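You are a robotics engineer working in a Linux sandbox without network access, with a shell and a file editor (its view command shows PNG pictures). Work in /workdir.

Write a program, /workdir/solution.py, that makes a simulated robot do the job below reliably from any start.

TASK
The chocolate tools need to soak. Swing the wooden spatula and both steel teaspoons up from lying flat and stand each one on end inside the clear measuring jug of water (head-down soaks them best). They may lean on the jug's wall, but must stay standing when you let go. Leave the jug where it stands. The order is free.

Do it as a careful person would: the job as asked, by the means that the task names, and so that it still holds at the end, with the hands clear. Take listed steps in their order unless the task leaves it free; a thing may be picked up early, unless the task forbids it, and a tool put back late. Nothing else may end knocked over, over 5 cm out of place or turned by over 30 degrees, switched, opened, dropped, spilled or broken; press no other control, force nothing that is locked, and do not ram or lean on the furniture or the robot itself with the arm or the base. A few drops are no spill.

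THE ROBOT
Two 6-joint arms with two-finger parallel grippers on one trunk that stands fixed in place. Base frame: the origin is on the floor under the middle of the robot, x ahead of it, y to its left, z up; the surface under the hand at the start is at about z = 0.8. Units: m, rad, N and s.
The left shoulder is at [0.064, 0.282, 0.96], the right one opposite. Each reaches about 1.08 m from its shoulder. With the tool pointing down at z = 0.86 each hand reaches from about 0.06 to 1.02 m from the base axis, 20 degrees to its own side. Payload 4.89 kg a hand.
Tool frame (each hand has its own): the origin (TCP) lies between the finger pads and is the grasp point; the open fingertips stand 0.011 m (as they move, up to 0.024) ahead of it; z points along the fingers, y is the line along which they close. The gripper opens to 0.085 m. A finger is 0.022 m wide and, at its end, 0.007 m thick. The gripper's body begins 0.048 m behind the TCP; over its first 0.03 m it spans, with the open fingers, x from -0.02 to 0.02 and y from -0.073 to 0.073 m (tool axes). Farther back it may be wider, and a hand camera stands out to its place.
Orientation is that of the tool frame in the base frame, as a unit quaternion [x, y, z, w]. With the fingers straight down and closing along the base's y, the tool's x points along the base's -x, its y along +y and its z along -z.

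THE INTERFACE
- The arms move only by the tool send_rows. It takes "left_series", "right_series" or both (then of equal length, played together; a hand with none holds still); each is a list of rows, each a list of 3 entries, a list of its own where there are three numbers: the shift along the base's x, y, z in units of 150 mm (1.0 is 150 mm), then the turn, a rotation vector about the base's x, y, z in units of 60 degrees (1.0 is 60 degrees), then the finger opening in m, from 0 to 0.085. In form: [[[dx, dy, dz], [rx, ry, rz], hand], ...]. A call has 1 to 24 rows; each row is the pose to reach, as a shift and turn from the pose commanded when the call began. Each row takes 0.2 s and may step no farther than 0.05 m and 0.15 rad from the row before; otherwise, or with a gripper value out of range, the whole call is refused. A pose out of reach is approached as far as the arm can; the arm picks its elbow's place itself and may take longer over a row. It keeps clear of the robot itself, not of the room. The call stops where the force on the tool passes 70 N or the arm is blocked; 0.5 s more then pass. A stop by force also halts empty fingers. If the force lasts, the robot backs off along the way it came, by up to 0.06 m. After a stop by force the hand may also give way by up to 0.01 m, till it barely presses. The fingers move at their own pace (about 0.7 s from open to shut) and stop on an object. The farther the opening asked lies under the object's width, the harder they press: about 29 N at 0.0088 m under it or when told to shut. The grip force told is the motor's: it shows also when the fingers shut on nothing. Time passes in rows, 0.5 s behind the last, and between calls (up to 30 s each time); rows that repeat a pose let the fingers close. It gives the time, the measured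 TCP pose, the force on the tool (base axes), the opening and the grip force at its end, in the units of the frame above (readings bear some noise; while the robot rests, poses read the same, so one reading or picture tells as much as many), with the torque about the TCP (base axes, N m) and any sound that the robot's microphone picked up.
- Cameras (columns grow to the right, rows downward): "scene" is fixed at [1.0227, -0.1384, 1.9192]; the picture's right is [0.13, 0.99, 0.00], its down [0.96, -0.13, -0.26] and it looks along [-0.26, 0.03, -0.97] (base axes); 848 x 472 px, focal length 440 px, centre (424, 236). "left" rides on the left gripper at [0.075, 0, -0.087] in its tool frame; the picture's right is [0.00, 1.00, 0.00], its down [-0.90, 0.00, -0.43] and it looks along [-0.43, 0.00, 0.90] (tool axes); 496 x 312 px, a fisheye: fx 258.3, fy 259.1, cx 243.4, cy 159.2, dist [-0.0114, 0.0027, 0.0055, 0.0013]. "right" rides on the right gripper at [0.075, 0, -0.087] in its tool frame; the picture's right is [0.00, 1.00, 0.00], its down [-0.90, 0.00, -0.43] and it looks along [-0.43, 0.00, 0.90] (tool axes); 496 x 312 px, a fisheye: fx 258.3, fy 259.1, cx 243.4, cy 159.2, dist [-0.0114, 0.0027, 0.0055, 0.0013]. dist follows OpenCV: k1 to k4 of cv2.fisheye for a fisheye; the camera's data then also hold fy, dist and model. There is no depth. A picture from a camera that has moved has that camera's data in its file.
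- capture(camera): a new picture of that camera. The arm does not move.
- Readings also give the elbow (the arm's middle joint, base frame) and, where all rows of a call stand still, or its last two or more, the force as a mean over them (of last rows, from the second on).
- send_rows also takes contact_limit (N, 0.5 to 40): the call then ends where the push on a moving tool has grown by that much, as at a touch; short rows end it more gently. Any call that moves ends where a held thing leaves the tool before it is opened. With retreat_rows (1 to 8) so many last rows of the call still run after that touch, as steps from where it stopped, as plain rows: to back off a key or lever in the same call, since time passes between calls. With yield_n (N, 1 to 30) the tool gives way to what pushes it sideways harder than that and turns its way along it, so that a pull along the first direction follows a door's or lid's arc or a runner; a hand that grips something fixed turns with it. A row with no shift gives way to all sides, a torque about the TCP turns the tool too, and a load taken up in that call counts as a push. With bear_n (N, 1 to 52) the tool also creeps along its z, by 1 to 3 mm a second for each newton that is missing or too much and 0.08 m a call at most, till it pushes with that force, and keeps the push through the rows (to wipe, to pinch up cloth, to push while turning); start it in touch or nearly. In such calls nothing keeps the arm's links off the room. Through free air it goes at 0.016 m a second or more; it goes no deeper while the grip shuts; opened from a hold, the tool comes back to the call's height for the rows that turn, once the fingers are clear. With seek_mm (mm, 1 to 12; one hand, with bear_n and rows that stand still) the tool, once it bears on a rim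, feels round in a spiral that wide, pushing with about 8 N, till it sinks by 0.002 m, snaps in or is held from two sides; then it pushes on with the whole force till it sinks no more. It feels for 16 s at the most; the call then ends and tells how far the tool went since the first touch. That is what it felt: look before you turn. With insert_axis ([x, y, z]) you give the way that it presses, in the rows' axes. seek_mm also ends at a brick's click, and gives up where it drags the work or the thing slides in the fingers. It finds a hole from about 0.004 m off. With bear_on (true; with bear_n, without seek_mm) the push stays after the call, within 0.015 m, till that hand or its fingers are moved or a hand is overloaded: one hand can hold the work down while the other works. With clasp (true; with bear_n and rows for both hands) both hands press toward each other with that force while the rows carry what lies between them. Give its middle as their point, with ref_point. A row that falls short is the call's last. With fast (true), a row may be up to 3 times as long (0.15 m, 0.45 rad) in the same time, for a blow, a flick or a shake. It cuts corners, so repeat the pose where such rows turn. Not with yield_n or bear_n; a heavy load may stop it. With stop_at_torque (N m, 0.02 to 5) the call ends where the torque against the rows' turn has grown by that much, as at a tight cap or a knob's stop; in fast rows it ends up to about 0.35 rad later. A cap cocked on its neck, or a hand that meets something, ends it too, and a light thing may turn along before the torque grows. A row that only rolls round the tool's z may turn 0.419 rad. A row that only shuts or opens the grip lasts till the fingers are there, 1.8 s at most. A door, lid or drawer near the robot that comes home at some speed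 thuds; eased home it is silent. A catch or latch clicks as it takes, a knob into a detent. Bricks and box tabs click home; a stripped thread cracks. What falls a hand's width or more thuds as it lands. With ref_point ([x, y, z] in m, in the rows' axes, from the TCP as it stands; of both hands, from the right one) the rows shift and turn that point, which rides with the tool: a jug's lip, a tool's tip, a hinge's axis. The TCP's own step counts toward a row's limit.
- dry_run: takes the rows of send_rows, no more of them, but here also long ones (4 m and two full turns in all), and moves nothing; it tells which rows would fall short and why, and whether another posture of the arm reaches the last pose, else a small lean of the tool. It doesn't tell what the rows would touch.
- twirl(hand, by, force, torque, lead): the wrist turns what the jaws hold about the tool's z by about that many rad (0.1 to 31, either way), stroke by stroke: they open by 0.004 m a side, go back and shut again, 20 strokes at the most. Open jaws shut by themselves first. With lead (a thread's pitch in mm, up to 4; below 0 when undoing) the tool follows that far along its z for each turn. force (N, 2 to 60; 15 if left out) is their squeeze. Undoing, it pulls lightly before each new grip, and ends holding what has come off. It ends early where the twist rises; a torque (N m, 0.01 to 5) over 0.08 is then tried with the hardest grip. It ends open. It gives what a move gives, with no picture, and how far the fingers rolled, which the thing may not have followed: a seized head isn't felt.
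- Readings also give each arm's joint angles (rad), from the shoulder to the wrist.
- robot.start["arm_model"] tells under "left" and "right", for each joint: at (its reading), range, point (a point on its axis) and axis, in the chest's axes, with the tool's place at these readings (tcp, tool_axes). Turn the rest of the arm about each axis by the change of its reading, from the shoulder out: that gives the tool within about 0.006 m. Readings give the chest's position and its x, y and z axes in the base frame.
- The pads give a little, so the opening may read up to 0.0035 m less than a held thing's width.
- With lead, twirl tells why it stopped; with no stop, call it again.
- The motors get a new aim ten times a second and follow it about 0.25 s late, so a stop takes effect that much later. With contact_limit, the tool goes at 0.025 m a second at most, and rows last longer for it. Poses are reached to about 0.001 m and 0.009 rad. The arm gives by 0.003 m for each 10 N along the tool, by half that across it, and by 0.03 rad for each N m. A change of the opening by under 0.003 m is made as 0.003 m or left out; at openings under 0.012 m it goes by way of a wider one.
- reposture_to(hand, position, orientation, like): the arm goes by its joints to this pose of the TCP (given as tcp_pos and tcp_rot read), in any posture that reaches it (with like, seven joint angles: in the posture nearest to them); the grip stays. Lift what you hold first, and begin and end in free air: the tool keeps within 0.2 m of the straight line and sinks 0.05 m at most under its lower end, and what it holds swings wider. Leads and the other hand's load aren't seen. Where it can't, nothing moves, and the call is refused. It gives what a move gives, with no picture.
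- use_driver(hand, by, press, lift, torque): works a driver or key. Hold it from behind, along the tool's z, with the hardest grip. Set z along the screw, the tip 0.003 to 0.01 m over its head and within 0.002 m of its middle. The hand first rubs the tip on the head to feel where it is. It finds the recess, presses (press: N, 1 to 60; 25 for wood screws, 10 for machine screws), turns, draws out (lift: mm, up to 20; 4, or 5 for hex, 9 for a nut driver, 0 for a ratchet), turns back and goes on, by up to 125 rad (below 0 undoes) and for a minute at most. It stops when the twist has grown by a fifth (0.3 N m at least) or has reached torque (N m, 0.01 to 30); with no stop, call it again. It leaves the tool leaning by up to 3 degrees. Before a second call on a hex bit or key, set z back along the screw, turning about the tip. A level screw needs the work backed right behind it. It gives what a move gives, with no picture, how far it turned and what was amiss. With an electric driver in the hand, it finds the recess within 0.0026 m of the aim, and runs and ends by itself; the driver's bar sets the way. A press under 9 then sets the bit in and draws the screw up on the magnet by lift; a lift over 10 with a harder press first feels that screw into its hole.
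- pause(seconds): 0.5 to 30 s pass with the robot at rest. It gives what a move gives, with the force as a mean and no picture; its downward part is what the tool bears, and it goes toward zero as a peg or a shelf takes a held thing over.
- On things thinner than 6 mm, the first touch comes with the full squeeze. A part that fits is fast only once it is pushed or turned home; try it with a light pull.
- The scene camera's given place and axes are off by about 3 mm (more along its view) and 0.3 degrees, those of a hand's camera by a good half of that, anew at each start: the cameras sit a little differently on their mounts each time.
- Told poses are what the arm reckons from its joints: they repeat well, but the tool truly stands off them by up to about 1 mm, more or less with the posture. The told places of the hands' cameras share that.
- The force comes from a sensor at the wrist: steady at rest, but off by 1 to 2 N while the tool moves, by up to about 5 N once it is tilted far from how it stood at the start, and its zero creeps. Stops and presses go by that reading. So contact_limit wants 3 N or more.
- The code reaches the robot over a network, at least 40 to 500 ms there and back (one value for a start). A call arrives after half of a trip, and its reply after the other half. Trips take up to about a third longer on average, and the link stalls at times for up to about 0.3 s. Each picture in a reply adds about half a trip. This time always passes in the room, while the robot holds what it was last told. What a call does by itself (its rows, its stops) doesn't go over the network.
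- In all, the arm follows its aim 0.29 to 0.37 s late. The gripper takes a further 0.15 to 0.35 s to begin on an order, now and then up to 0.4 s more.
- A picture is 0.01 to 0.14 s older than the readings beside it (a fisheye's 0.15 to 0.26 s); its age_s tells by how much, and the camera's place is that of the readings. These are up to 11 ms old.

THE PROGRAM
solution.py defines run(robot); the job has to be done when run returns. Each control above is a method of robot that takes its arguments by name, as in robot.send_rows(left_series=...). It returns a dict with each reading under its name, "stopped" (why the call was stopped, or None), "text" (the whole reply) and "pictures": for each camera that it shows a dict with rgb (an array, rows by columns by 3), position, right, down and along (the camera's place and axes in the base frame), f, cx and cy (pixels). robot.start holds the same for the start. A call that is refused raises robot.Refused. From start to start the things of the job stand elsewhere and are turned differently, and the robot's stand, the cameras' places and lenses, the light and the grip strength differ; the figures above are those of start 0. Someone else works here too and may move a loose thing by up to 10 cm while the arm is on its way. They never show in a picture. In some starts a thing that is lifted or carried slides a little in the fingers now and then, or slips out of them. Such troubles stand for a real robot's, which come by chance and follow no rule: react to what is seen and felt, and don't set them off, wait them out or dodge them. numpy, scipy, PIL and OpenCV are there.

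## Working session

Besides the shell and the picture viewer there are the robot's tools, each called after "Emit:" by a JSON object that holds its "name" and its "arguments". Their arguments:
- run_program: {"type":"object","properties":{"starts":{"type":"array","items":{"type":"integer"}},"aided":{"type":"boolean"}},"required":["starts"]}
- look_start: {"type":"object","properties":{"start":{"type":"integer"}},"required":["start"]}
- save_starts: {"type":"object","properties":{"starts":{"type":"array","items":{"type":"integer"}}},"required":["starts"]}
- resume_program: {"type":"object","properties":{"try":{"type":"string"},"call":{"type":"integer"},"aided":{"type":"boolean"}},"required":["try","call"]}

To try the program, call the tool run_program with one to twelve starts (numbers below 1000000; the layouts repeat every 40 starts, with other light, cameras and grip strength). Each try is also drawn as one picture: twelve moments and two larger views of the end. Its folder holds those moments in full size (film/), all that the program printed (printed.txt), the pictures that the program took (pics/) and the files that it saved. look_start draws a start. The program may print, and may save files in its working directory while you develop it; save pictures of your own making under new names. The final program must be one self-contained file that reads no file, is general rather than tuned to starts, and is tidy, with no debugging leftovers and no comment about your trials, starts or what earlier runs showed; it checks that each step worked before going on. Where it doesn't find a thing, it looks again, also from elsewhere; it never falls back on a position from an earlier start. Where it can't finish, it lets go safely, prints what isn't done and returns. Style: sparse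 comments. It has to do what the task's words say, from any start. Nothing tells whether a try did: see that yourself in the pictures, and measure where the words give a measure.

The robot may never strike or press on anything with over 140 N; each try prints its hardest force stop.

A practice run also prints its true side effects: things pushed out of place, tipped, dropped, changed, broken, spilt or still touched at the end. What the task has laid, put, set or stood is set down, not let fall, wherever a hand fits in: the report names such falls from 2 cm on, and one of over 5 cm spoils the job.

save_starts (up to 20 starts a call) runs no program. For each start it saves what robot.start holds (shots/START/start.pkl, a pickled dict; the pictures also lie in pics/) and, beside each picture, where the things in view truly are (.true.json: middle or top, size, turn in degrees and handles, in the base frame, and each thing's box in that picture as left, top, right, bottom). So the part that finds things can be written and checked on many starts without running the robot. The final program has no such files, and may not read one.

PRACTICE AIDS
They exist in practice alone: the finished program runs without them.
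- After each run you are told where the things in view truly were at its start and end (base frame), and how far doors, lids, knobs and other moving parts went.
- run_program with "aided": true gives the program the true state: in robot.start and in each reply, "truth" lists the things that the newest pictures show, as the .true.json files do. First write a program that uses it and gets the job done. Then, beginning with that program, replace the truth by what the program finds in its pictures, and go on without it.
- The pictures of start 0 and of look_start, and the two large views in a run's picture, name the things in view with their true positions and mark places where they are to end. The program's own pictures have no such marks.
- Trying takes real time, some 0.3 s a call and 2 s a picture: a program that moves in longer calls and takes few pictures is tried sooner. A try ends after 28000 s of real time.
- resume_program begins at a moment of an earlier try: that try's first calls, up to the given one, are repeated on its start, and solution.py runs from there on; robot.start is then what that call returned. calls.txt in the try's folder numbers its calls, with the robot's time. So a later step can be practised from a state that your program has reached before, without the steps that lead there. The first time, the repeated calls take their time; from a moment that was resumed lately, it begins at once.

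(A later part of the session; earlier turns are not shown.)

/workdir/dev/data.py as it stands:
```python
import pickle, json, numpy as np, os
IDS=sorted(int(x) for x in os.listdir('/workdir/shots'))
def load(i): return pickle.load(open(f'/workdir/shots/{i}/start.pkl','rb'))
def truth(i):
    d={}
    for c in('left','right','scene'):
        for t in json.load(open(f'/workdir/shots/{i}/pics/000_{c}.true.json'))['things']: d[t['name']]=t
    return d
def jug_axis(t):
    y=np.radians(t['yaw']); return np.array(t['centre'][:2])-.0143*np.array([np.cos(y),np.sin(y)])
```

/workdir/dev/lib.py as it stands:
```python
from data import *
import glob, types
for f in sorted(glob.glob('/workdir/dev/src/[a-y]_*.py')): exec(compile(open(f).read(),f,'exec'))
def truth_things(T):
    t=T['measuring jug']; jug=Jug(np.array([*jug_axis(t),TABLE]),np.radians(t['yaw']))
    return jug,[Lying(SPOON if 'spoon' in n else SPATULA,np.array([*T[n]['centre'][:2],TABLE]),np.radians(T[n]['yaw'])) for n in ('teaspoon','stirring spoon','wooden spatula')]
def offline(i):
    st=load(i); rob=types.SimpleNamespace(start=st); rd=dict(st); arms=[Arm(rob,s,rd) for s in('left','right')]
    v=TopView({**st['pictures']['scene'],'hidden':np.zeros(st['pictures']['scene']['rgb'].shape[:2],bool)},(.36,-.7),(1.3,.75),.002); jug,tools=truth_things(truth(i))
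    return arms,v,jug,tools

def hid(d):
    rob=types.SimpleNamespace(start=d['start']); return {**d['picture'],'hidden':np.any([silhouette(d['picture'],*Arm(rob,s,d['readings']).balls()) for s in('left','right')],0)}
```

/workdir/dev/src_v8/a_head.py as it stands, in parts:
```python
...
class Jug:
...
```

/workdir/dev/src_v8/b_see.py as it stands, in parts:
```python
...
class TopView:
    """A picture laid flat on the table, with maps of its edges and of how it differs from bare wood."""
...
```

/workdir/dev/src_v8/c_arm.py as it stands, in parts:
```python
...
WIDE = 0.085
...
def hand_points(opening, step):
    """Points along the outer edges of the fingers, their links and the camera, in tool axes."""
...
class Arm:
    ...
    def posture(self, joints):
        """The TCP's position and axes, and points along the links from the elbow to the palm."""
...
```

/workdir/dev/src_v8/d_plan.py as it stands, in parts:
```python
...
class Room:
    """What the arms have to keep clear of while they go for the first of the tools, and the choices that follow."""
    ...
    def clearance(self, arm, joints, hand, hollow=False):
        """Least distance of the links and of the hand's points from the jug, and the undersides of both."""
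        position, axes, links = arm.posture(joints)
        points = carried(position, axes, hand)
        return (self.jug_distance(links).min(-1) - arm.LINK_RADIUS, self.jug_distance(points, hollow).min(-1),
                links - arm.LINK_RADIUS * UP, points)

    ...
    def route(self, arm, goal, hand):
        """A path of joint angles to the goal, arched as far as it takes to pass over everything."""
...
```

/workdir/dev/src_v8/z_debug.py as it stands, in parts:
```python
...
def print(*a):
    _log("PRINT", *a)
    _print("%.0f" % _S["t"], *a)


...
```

View /workdir/dev/z.png

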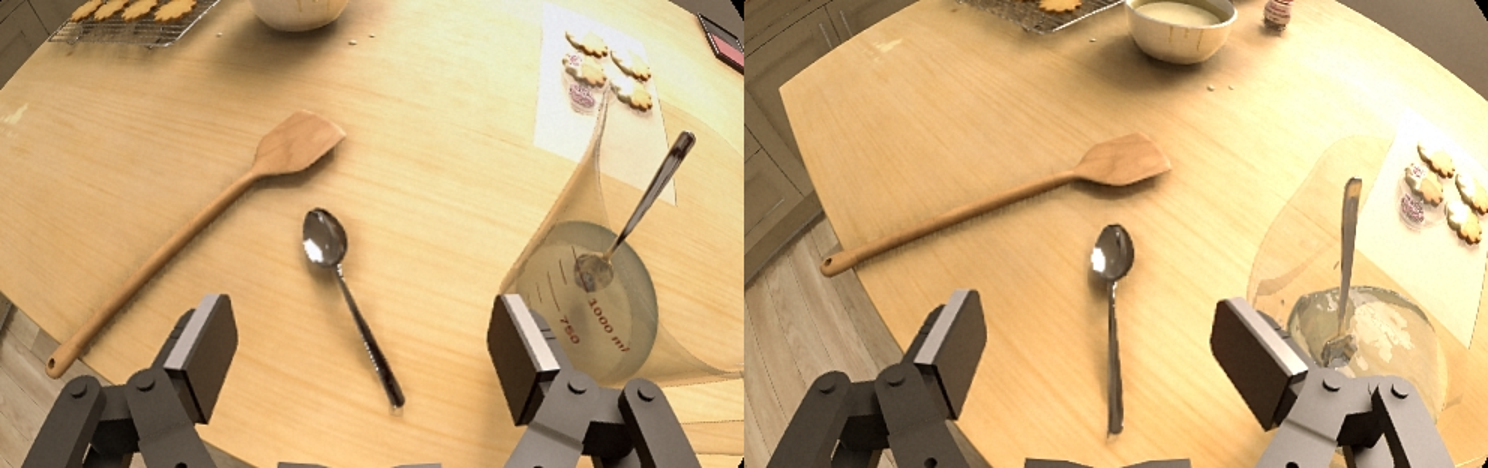

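```bash
cd /workdir/dev; export OMP_NUM_THREADS=1; cat > t46.py <<'E'
from lib import *
import pickle
d=pickle.load(open('/workdir/runs/031_start81/c018.pkl','rb'))
s=pickle.load(open('/workdir/runs/031_start81/c011.pkl','rb'))
rob=types.SimpleNamespace(start=d['start']); arm=Arm(rob,'right',d['readings'])
v=TopView(hid(s),(.36,-.7),(1.3,.75),.002)
jug=Jug(np.array([.783,.028,.8]),np.radians(222))
print(jug_axis(s['truth']['J']))
room=Room(v,jug,[],[])
goal=arm.joints
for op in (0.03,0.085):
    for st in (0.02,0.004):
        print(op,st,[np.round(x,4) for x in room.clearance(arm,goal[None],hand_points(op,st))[:2]])
rd=dict(d['readings']); p,a,_=arm.posture(arm.home); rd['right_tcp_pos']=p; rd['right_tcp_rot']=Rotation.from_matrix(a).as_quat()
arm2=Arm(rob,'right',rd)
path=room.route(arm2,goal,hand_points(WIDE,0.02))
l,h,_,_=room.clearance(arm2,path,hand_points(WIDE,0.004))
pos=arm2.posture(path)[0]
for i in range(55,81): print(i,pos[i].round(3),l[i].round(3),h[i].round(3))
E
python t46.py
```

```text
[0.78579235 0.02838164]
0.03 0.02 [array([0.0492]), array([0.0127])]
0.03 0.004 [array([0.0492]), array([0.0118])]
0.085 0.02 [array([0.0492]), array([-0.0017])]
0.085 0.004 [array([0.0492]), array([-0.0017])]
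55 [ 0.642 -0.093  1.1  ] 0.246 0.161
56 [ 0.645 -0.084  1.096] 0.239 0.153
57 [ 0.648 -0.074  1.092] 0.231 0.146
58 [ 0.651 -0.065  1.087] 0.224 0.139
59 [ 0.654 -0.056  1.082] 0.216 0.132
60 [ 0.657 -0.047  1.077] 0.208 0.127
61 [ 0.659 -0.038  1.072] 0.2 0.122
62 [ 0.662 -0.028  1.067] 0.192 0.117
63 [ 0.665 -0.019  1.061] 0.184 0.114
64 [ 0.668 -0.01   1.055] 0.175 0.112
65 [ 6.710e-01 -1.000e-03  1.049e+00] 0.167 0.111
66 [0.674 0.008 1.042] 0.159 0.103
67 [0.677 0.018 1.035] 0.151 0.094
68 [0.68  0.027 1.028] 0.143 0.085
69 [0.682 0.036 1.021] 0.135 0.076
70 [0.685 0.045 1.014] 0.127 0.067
71 [0.688 0.054 1.006] 0.119 0.058
72 [0.691 0.064 0.998] 0.112 0.049
73 [0.694 0.073 0.99 ] 0.105 0.039
74 [0.697 0.082 0.981] 0.098 0.029
75 [0.7   0.091 0.973] 0.09 0.019
76 [0.703 0.1   0.964] 0.081 0.009
77 [0.705 0.11  0.955] 0.072 0.001
78 [0.708 0.119 0.945] 0.064 0.003
79 [0.711 0.128 0.935] 0.056 -0.0
80 [0.714 0.137 0.926] 0.049 -0.002
```

```bash
cd /workdir/dev; cat evalplan.py; cat data.py; python - <<'E'
import glob,re
for d in sorted(glob.glob('/workdir/runs/0*')):
    try: t=open(d+'/log.txt').read()
    except: continue
    js=re.findall(r'J\[(.*?)\] y(\S+) t(\S+)',t)
    if not js: continue
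    import numpy as np
    P=np.array([[float(x) for x in j[0].split(',')] for j in js])
    m=np.linalg.norm(P-P[0],axis=1).max()
    if m>0.0015: print(d,round(m,3),js[0],js[-1])
E
```

```text
from lib import *
import time,sys
ids=[int(a) for a in sys.argv[1:]] or range(20)
for i in ids:
    arms,v,jug,tools=offline(i)
    t=time.time(); room=Room(v,jug,[],tools); 
    print(i,'jug',jug.position[:2].round(2),'front %.2f'%room.front)
    for tool in tools:
        room=Room(v,jug,[],[tool]+[o for o in tools if o is not tool]); t=time.time()
        pick,spot=room.plan(arms,tool,room.finals(arms,tool.shape),0.9)
        s='   %-8s %s yaw %4.0f  '%(tool.shape.name,tool.position[:2].round(2),np.degrees(tool.yaw))
        if pick is None: print(s,'NONE',round(time.time()-t,1)); continue
        s+='cost %.2f %-5s u %.3f tilt %3.0f rev %d skew %3.0f'%(pick.cost,pick.arm.side,pick.grip.station+getattr(pick.grip,"beside",0)*100,np.degrees(pick.grip.tilt),pick.grip.reverse,np.degrees(pick.skew))
        if spot: s+=' -> spot %s %4.0f'%(spot.position[:2].round(2),np.degrees(spot.yaw))
        else:
            st=room.stand(pick.arm,pick.grip); s+=' stand side %.0f cost %.2f'%(np.degrees(st.side),st.cost)
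        print(s,'%.1fs'%(time.time()-t))
import pickle, json, numpy as np, os
IDS=sorted(int(x) for x in os.listdir('/workdir/shots'))
def load(i): return pickle.load(open(f'/workdir/shots/{i}/start.pkl','rb'))
def truth(i):
    d={}
    for c in('left','right','scene'):
        for t in json.load(open(f'/workdir/shots/{i}/pics/000_{c}.true.json'))['things']: d[t['name']]=t
    return d
def jug_axis(t):
    y=np.radians(t['yaw']); return np.array(t['centre'][:2])-.0143*np.array([np.cos(y),np.sin(y)])
/workdir/runs/013_start0 0.381 ('0.713, -0.133, 0.872', '130', '0') ('0.822, 0.229, 0.872', '109', '0')
/workdir/runs/029_start240 0.002 ('0.713, -0.133, 0.872', '130', '0') ('0.713, -0.131, 0.872', '132', '0')
/workdir/runs/031_start81 0.029 ('0.775, 0.019, 0.872', '-139', '0') ('0.781, 0.003, 0.848', '-129', '86')
```

```bash
cd /workdir/dev; grep -n "PIC\|PLAN\|PRINT\|STAND\|RAKE" ../runs/029_start240/log.txt | sed -E 's/ (L|R|W)\[[^]]*\] y[^ ]* t[^ ]* z\[[^]]*\]//g' | awk '{print}' | cut -c1-170 | grep -B8 -m1 "0.713, -0.13[12]"; python - <<'E'
import glob,re
import numpy as np
n=0
for d in sorted(glob.glob('/workdir/runs/0*')):
    try: t=open(d+'/log.txt').read()
    except: continue
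    js=re.findall(r'J\[(.*?)\] y(\S+) t(\S+)',t)
    if not js: continue
    n+=1
    u=sorted(set(js))
    if len(u)>1: print(d,u[:4])
print(n)
E
```

```text
349: 680.6 PIC 33 right _forced_next/take/hover_over J[0.713, -0.133, 0.872] y130 t0 z[0.8, 0.945]
359: 694.8 STAND stand(side110 [ 0.7173 -0.127   0.9218] z[-0.18  0.48 -0.86] c0.15) 0.0s
363: 709.0 PIC 34 right _forced_next/put_in/look_at_jug J[0.713, -0.133, 0.872] y130 t0 z[0.8, 0.945]
365: 709.0 PRINT Trying again: the teaspoon has rolled in the fingers
375: 736.9 PIC 35 scene _forced_next/survey J[0.713, -0.133, 0.872] y130 t0 z[0.8, 0.945]
380: 736.9 PLAN [Grip(right u-0.033 tilt56 rev0 skew0 c0.11), None] 0.0s
382: 749.2 PIC 36 right _forced_next/take/hover_over J[0.713, -0.133, 0.872] y130 t0 z[0.8, 0.945]
392: 763.8 STAND stand(side110 [ 0.7173 -0.1295  0.9238] z[-0.16  0.44 -0.88] c0.06) 0.0s
395: 775.9 PIC 37 right _forced_next/put_in/look_at_jug J[0.713, -0.131, 0.872] y132 t0 z[0.8, 0.945]
/workdir/runs/010_start2 [('0.692, -0.068, 0.872', '45', '0'), ('0.693, -0.068, 0.872', '45', '0')]
/workdir/runs/011_start4 [('0.689, -0.153, 0.872', '-140', '0'), ('0.689, -0.154, 0.872', '-140', '0')]
/workdir/runs/012_start11 [('0.734, -0.133, 0.872', '-112', '0'), ('0.735, -0.133, 0.872', '-112', '0')]
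/workdir/runs/013_start0 [('0.713, -0.133, 0.872', '130', '0'), ('0.814, 0.234, 0.872', '101', '0'), ('0.822, 0.229, 0.872', '109', '0')]
/workdir/runs/013_start18 [('0.642, -0.118, 0.872', '112', '0'), ('0.642, -0.118, 0.872', '113', '0')]
/workdir/runs/018_start43 [('0.746, -0.273, 0.872', '81', '0'), ('0.746, -0.274, 0.872', '82', '0')]
/workdir/runs/018_start50 [('0.825, -0.117, 0.872', '79', '0'), ('0.825, -0.117, 0.873', '80', '0'), ('0.826, -0.117, 0.872', '79', '0')]
/workdir/runs/018_start51 [('0.734, -0.133, 0.872', '-112', '0'), ('0.735, -0.133, 0.872', '-112', '0')]
/workdir/runs/019_start90 [('0.826, -0.117, 0.872', '79', '0'), ('0.826, -0.117, 0.872', '80', '0')]
/workdir/runs/020_start91 [('0.734, -0.133, 0.872', '-112', '0'), ('0.735, -0.133, 0.872', '-112', '0')]
/workdir/runs/021_start131 [('0.734, -0.133, 0.872', '-112', '0'), ('0.735, -0.133, 0.872', '-112', '0')]
/workdir/runs/021_start139 [('0.731, -0.095, 0.872', '-124', '0'), ('0.732, -0.095, 0.872', '-123', '0')]
/workdir/runs/029_start240 [('0.713, -0.131, 0.872', '132', '0'), ('0.713, -0.133, 0.872', '130', '0')]
/workdir/runs/031_start81 [('0.775, 0.019, 0.872', '-139', '0'), ('0.781, 0.003, 0.848', '-129', '86'), ('0.784, 0.022, 0.857', '-113', '86'), ('0.794, 0.028, 0.888', '-136', '32')]
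123
```

```bash
cd /workdir/dev; sed -n 380,397p ../runs/029_start240/log.txt | cut -c1-280;  grep -n "PIC\|PLAN\|PRINT\|STAND\|RAKE" ../runs/013_start0/log.txt | sed -E 's/ (L|R|W)\[[^]]*\] y[^ ]* t[^ ]* z\[[^]]*\]//g' | cut -c1-170 | grep -B8 -A3 -m1 "0.814, 0.234"; python - <<'E'
import pickle
from PIL import Image
import numpy as np
ims=[pickle.load(open('/workdir/runs/029_start240/c%03d.pkl'%i,'rb'))['picture']['rgb'] for i in (36,37)]
Image.fromarray(np.hstack(ims)).resize((1488,468)).save('z.png')
E
```

```text
 736.9 PLAN [Grip(right u-0.033 tilt56 rev0 skew0 c0.11), None] 0.0s
 748.2   rows _forced_next/take/hover_over/go r 20 [0.6446, -0.2808, 0.9234] gap 0.0851 F [0.6, -1.0, -0.2]  
 749.2 PIC 36 right _forced_next/take/hover_over L[0.76, -0.149, 0.871] y170 t108 z[0.803, 0.94] J[0.713, -0.133, 0.872] y130 t0 z[0.8, 0.945] R[0.686, -0.244, 0.807] y43 t5 z[0.799, 0.815] W[0.796, 0.286, 0.806] y94 t20 z[0.79, 0.821]
 749.2 FIND_TOOLS [teaspoon(0.688 -0.245 y43 s0.68), teaspoon(0.755 -0.181 y-136 s0.39), teaspoon(0.539 -0.150 y54 s0.32), teaspoon(0.557 -0.208 y-72 s0.31)] 3.0s
 749.2 SPOT_AGAIN teaspoon(0.688 -0.245 y43 s0.68) 3.0s
 754.0   rows _forced_next/take/pick_up r 2 [0.6532, -0.2769, 0.8719] gap 0.0299 F [0.2, 0.3, 0.4]  
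 754.9   rows _forced_next/take/pick_up r 1 [0.6532, -0.2758, 0.8479] gap 0.0299 F [0.3, -0.1, 0.1]  
 758.6   rows _forced_next/take/pick_up r 17 [0.653, -0.2761, 0.8224] gap 0.0299 F [0.6, 0.2, 1.1] TOUCH 
 759.5   rows _forced_next/take/pick_up r 1 [0.653, -0.276, 0.8224] gap 0.0299 F [0.5, -0.2, 0.3]  
 761.0   rows _forced_next/take/pick_up r 1 [0.6529, -0.276, 0.8229] gap 0.008 F [0.4, -0.1, 1.4]  
 762.4   rows _forced_next/take/pick_up r 3 [0.653, -0.2767, 0.8524] gap 0.008 F [0.3, -0.9, -1.0]  
 763.8   rows _forced_next/take/pick_up r 3 [0.6526, -0.276, 0.923] gap 0.0085 F [0.8, -1.8, -1.0]  
 763.8 STAND stand(side110 [ 0.7173 -0.1295  0.9238] z[-0.16  0.44 -0.88] c0.06) 0.0s
 769.4   rows _forced_next/put_in/look_at_jug/go r 24 [0.7117, -0.2161, 1.2005] gap 0.008 F [0.3, -0.2, -0.3]  
 774.8   rows _forced_next/put_in/look_at_jug/go r 23 [0.8094, -0.1477, 1.0909] gap 0.008 F [-0.7, 0.6, 0.1]  
 775.9 PIC 37 right _forced_next/put_in/look_at_jug L[0.761, -0.145, 0.871] y172 t108 z[0.803, 0.94] J[0.713, -0.131, 0.872] y132 t0 z[0.8, 0.945] R[0.809, -0.15, 1.041] y-75 t71 z[0.973, 1.11] W[0.796, 0.286, 0.806] y94 t20 z[0.79, 0.821]
 775.9 FIND_JUG jug(0.724 -0.144 y183 s0.45) 0.1s
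 775.9 FIND_SLIP [-0.003, 0.067] 0.1s
202: 397.3 STAND stand(side200 [ 0.6521 -0.1687  0.9904] z[ 0.85  0.31 -0.42] c2.74) 0.0s
204: 403.8 PIC 24 left put_in/look_at_jug J[0.713, -0.133, 0.872] y130 t0 z[0.8, 0.945]
207: 403.8 STAND stand(side200 [ 0.651 -0.17   0.988] z[ 0.87  0.32 -0.38] c2.77) 0.0s
211: 419.8 PIC 25 left put_in/lower J[0.713, -0.133, 0.872] y130 t0 z[0.8, 0.945]
215: 424.7 PRINT Trying again: the left hand did not arrive (out of reach)
217: 426.2 PRINT Backing off: the left hand did not arrive (stopped in row 2 (left hand): the force on the tool passed its limit at 266 N (the readings are from after the
221: 436.2 PRINT Backing off: the left hand did not arrive (stopped in row 3 (left hand): the force on the tool passed its limit at 145 N (the readings are from after the
224: 439.2 PRINT Backing off: the left hand did not arrive (stopped in row 2 (left hand): the force on the tool passed its limit at 244 N (the readings are from after the
226: 442.7 PIC 26 scene survey J[0.814, 0.234, 0.872] y101 t0 z[0.8, 0.945]
233: 463.8 PIC 27 left survey/find_jug/sweep/overlook J[0.822, 0.229, 0.872] y109 t0 z[0.8, 0.945]
236: 468.7 PIC 28 left survey/find_jug/look_at_jug J[0.822, 0.229, 0.872] y109 t0 z[0.8, 0.945]
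240: 468.7 PLAN [None, None] 0.8s
```

View /workdir/dev/z.png

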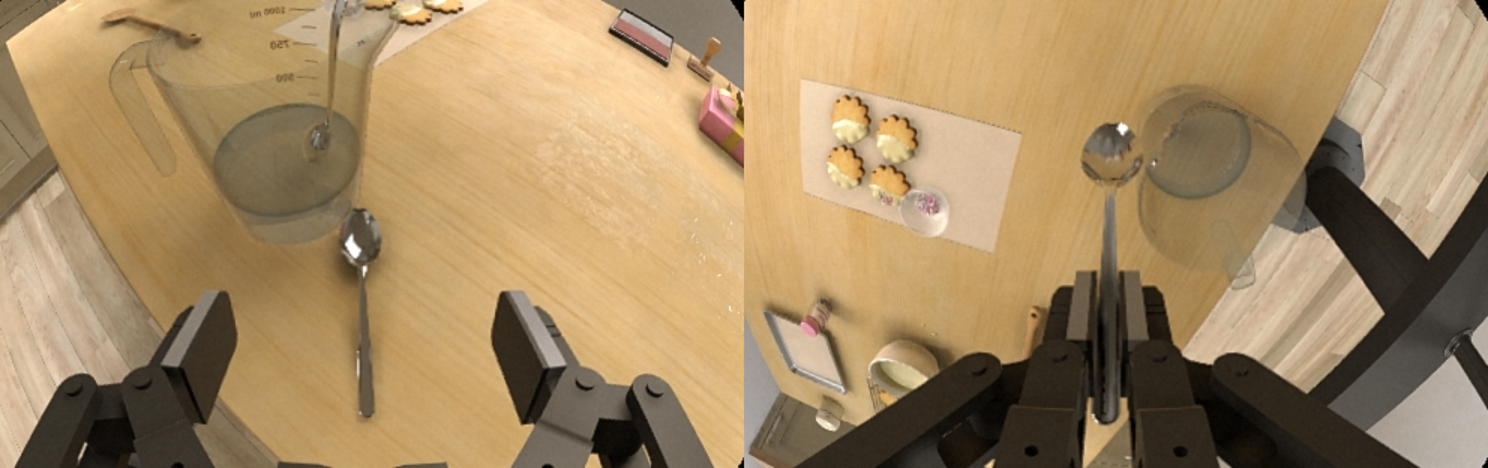

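```bash
cd /workdir/dev; python - <<'E'
import glob,re
for d in sorted(glob.glob('/workdir/runs/031*')):
    L=open(d+'/log.txt').read().split('\n'); out=[]
    for i,l in enumerate(L):
        if 'PIC' in l and 'put_in/lower' in l:
            m=[x for x in re.findall(r'([LRW])\[(.*?)\] y(\S+) t(\S+) z\[(.*?), (.*?)\]',l) if float(x[5])>.9 and x[0]!='W']
            p=L[i-1]
            if float(re.search(r'\[(.*?)\]',p).group(1).split(',')[2])<.96:
                out.append('%s gap%s %s'%(' '.join(x[0]+x[4] for x in m),re.search(r'gap (\S+)',p).group(1),'T' if 'TOUCH' in p else '-'))
    print(d[14:],' | '.join(out))
E
```

```text
031_start127 L0.813 gap0.0082 - | L0.802 R0.818 gap0.0085 -
031_start139 R0.808 gap0.0076 - | L0.814 R0.801 gap0.0084 -
031_start168 R0.812 gap0.0076 - | L0.809 R0.803 gap0.0076 -
031_start240 L0.809 gap0.0076 - | L0.801 R0.809 gap0.0076 -
031_start249 L0.806 gap0.008 - | L0.802 R0.804 gap0.0024 - | L0.802 R0.809 gap0.008 -
031_start81 R0.809 gap0.0079 -
031_start83 L0.806 gap0.0083 - | L0.802 R0.805 gap0.0081 -
031_start97 L0.807 gap0.0082 - | L0.802 R0.806 gap0.0082 -
```

```bash
cd /workdir/dev; export OMP_NUM_THREADS=1 OPENBLAS_NUM_THREADS=1; cp -r src src_v9; (python evalplan.py $(seq 0 29) > p_before.txt 2>&1); cat ed.py; tail -5 p_before.txt
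```

```text
def sub(p,*pairs):
    p='/workdir/dev/src/'+p
    s=open(p).read()
    for a,b in pairs:
        assert s.count(a)==1,(p,a,s.count(a))
        s=s.replace(a,b)
    open(p,'w').write(s)
    st=load(i); rob=types.SimpleNamespace(start=st); rd=dict(st); arms=[Arm(rob,s,rd) for s in('left','right')]
  File "/workdir/dev/data.py", line 3, in load
    def load(i): return pickle.load(open(f'/workdir/shots/{i}/start.pkl','rb'))
                                    ~~~~^^^^^^^^^^^^^^^^^^^^^^^^^^^^^^^^^^^^^^
FileNotFoundError: [Errno 2] No such file or directory: '/workdir/shots/20/start.pkl'
```

```bash
cd /workdir/dev; diff -rq src src_v9; diff -r src src_v8; ls ../shots | sort -n | tr '\n' ' '; head -20 p_before.txt
```

```text
diff -r src/e_job.py src_v8/e_job.py
244,249c244
<         if arm.feel(stand.position + 0.016 * UP, 0.02):
<             return False
<         if stand.shape is SPOON and self.rolls >= 0:
<             # Bearing on the floor hard enough to feel it can roll a teaspoon.
<             arm.feel(stand.position + 0.003 * UP, 0.0013, 3)
<         elif not arm.feel(stand.position - 0.018 * UP, 0.0013, 3):
---
>         if arm.feel(stand.position + 0.016 * UP, 0.02) or not arm.feel(stand.position - 0.018 * UP, 0.0013, 3):
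0 1 2 3 4 5 6 7 8 9 10 11 12 13 14 15 16 17 18 19 40 41 42 43 44 45 46 47 48 49 50 51 52 53 54 55 56 57 58 59 80 81 82 83 84 85 86 87 88 89 90 91 92 93 94 95 96 97 98 99 120 121 122 123 124 125 126 127 128 129 130 131 132 133 134 135 136 137 138 139 200 201 202 203 204 205 206 207 208 209 210 211 212 213 214 215 216 217 218 219 220 221 222 223 224 225 226 227 228 229 260 261 262 263 264 265 266 267 268 269 0 jug [ 0.72 -0.14] front 0.58
   teaspoon [ 1.08 -0.22] yaw    5  cost 0.38 right u 0.003 tilt -40 rev 1 skew  10 -> spot [ 0.73 -0.32]   40 1.7s
   teaspoon [1.   0.15] yaw -149  cost 0.56 left  u -0.012 tilt -32 rev 0 skew -20 -> spot [0.73 0.28]  240 1.7s
   spatula  [0.74 0.14] yaw -144  cost 0.33 left  u -0.035 tilt  40 rev 0 skew  10 stand side 150 cost 0.03 0.1s
1 jug [0.79 0.03] front 0.63
   teaspoon [ 0.94 -0.15] yaw  146  cost 0.29 right u -0.012 tilt -15 rev 0 skew  10 -> spot [ 0.78 -0.2 ]  120 1.8s
   teaspoon [1.08 0.18] yaw -124  cost 0.32 left  u 0.046 tilt  48 rev 0 skew  84 -> spot [1.03 0.18] -124 2.1s
   spatula  [0.75 0.3 ] yaw  -23  cost 0.00 left  u -0.035 tilt  50 rev 0 skew   0 stand side 340 cost 0.03 0.1s
2 jug [ 0.68 -0.08] front 0.59
   teaspoon [ 1.02 -0.16] yaw  -73  cost 1.19 right u 0.003 tilt -40 rev 0 skew -40 -> spot [ 0.74 -0.36]  240 1.7s
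   teaspoon [0.97 0.15] yaw  -63  cost 0.20 left  u -0.003 tilt -25 rev 1 skew   0 -> spot [0.74 0.36]  300 1.6s
   spatula  [0.75 0.21] yaw   27  cost 0.07 left  u -0.035 tilt  50 rev 0 skew -10 stand side 330 cost 0.03 0.0s
3 jug [ 0.74 -0.29] front 0.58
   teaspoon [ 1.05 -0.16] yaw  -33  cost 1.30 right u 0.046 tilt  56 rev 0 skew  84 -> spot [ 1.02 -0.2 ]  -33 1.5s
   teaspoon [0.85 0.32] yaw  -54  cost 0.04 left  u -0.003 tilt   0 rev 0 skew   0 -> spot [0.73 0.24]   60 1.1s
   spatula  [0.62 0.42] yaw  -86  cost 0.05 left  u -0.035 tilt  50 rev 0 skew   0 stand side 140 cost 0.03 0.1s
4 jug [ 0.7  -0.14] front 0.53
   teaspoon [ 0.99 -0.21] yaw   32  cost 0.02 right u -0.033 tilt  56 rev 0 skew   0 stand side 0 cost 0.05 0.1s
   teaspoon [0.84 0.16] yaw  -39  cost 0.00 left  u -0.033 tilt  56 rev 0 skew   0 stand side 330 cost 0.05 0.1s
   spatula  [0.67 0.15] yaw  -75  cost 0.00 left  u -0.035 tilt  50 rev 0 skew   0 stand side 330 cost 0.03 0.0s
```

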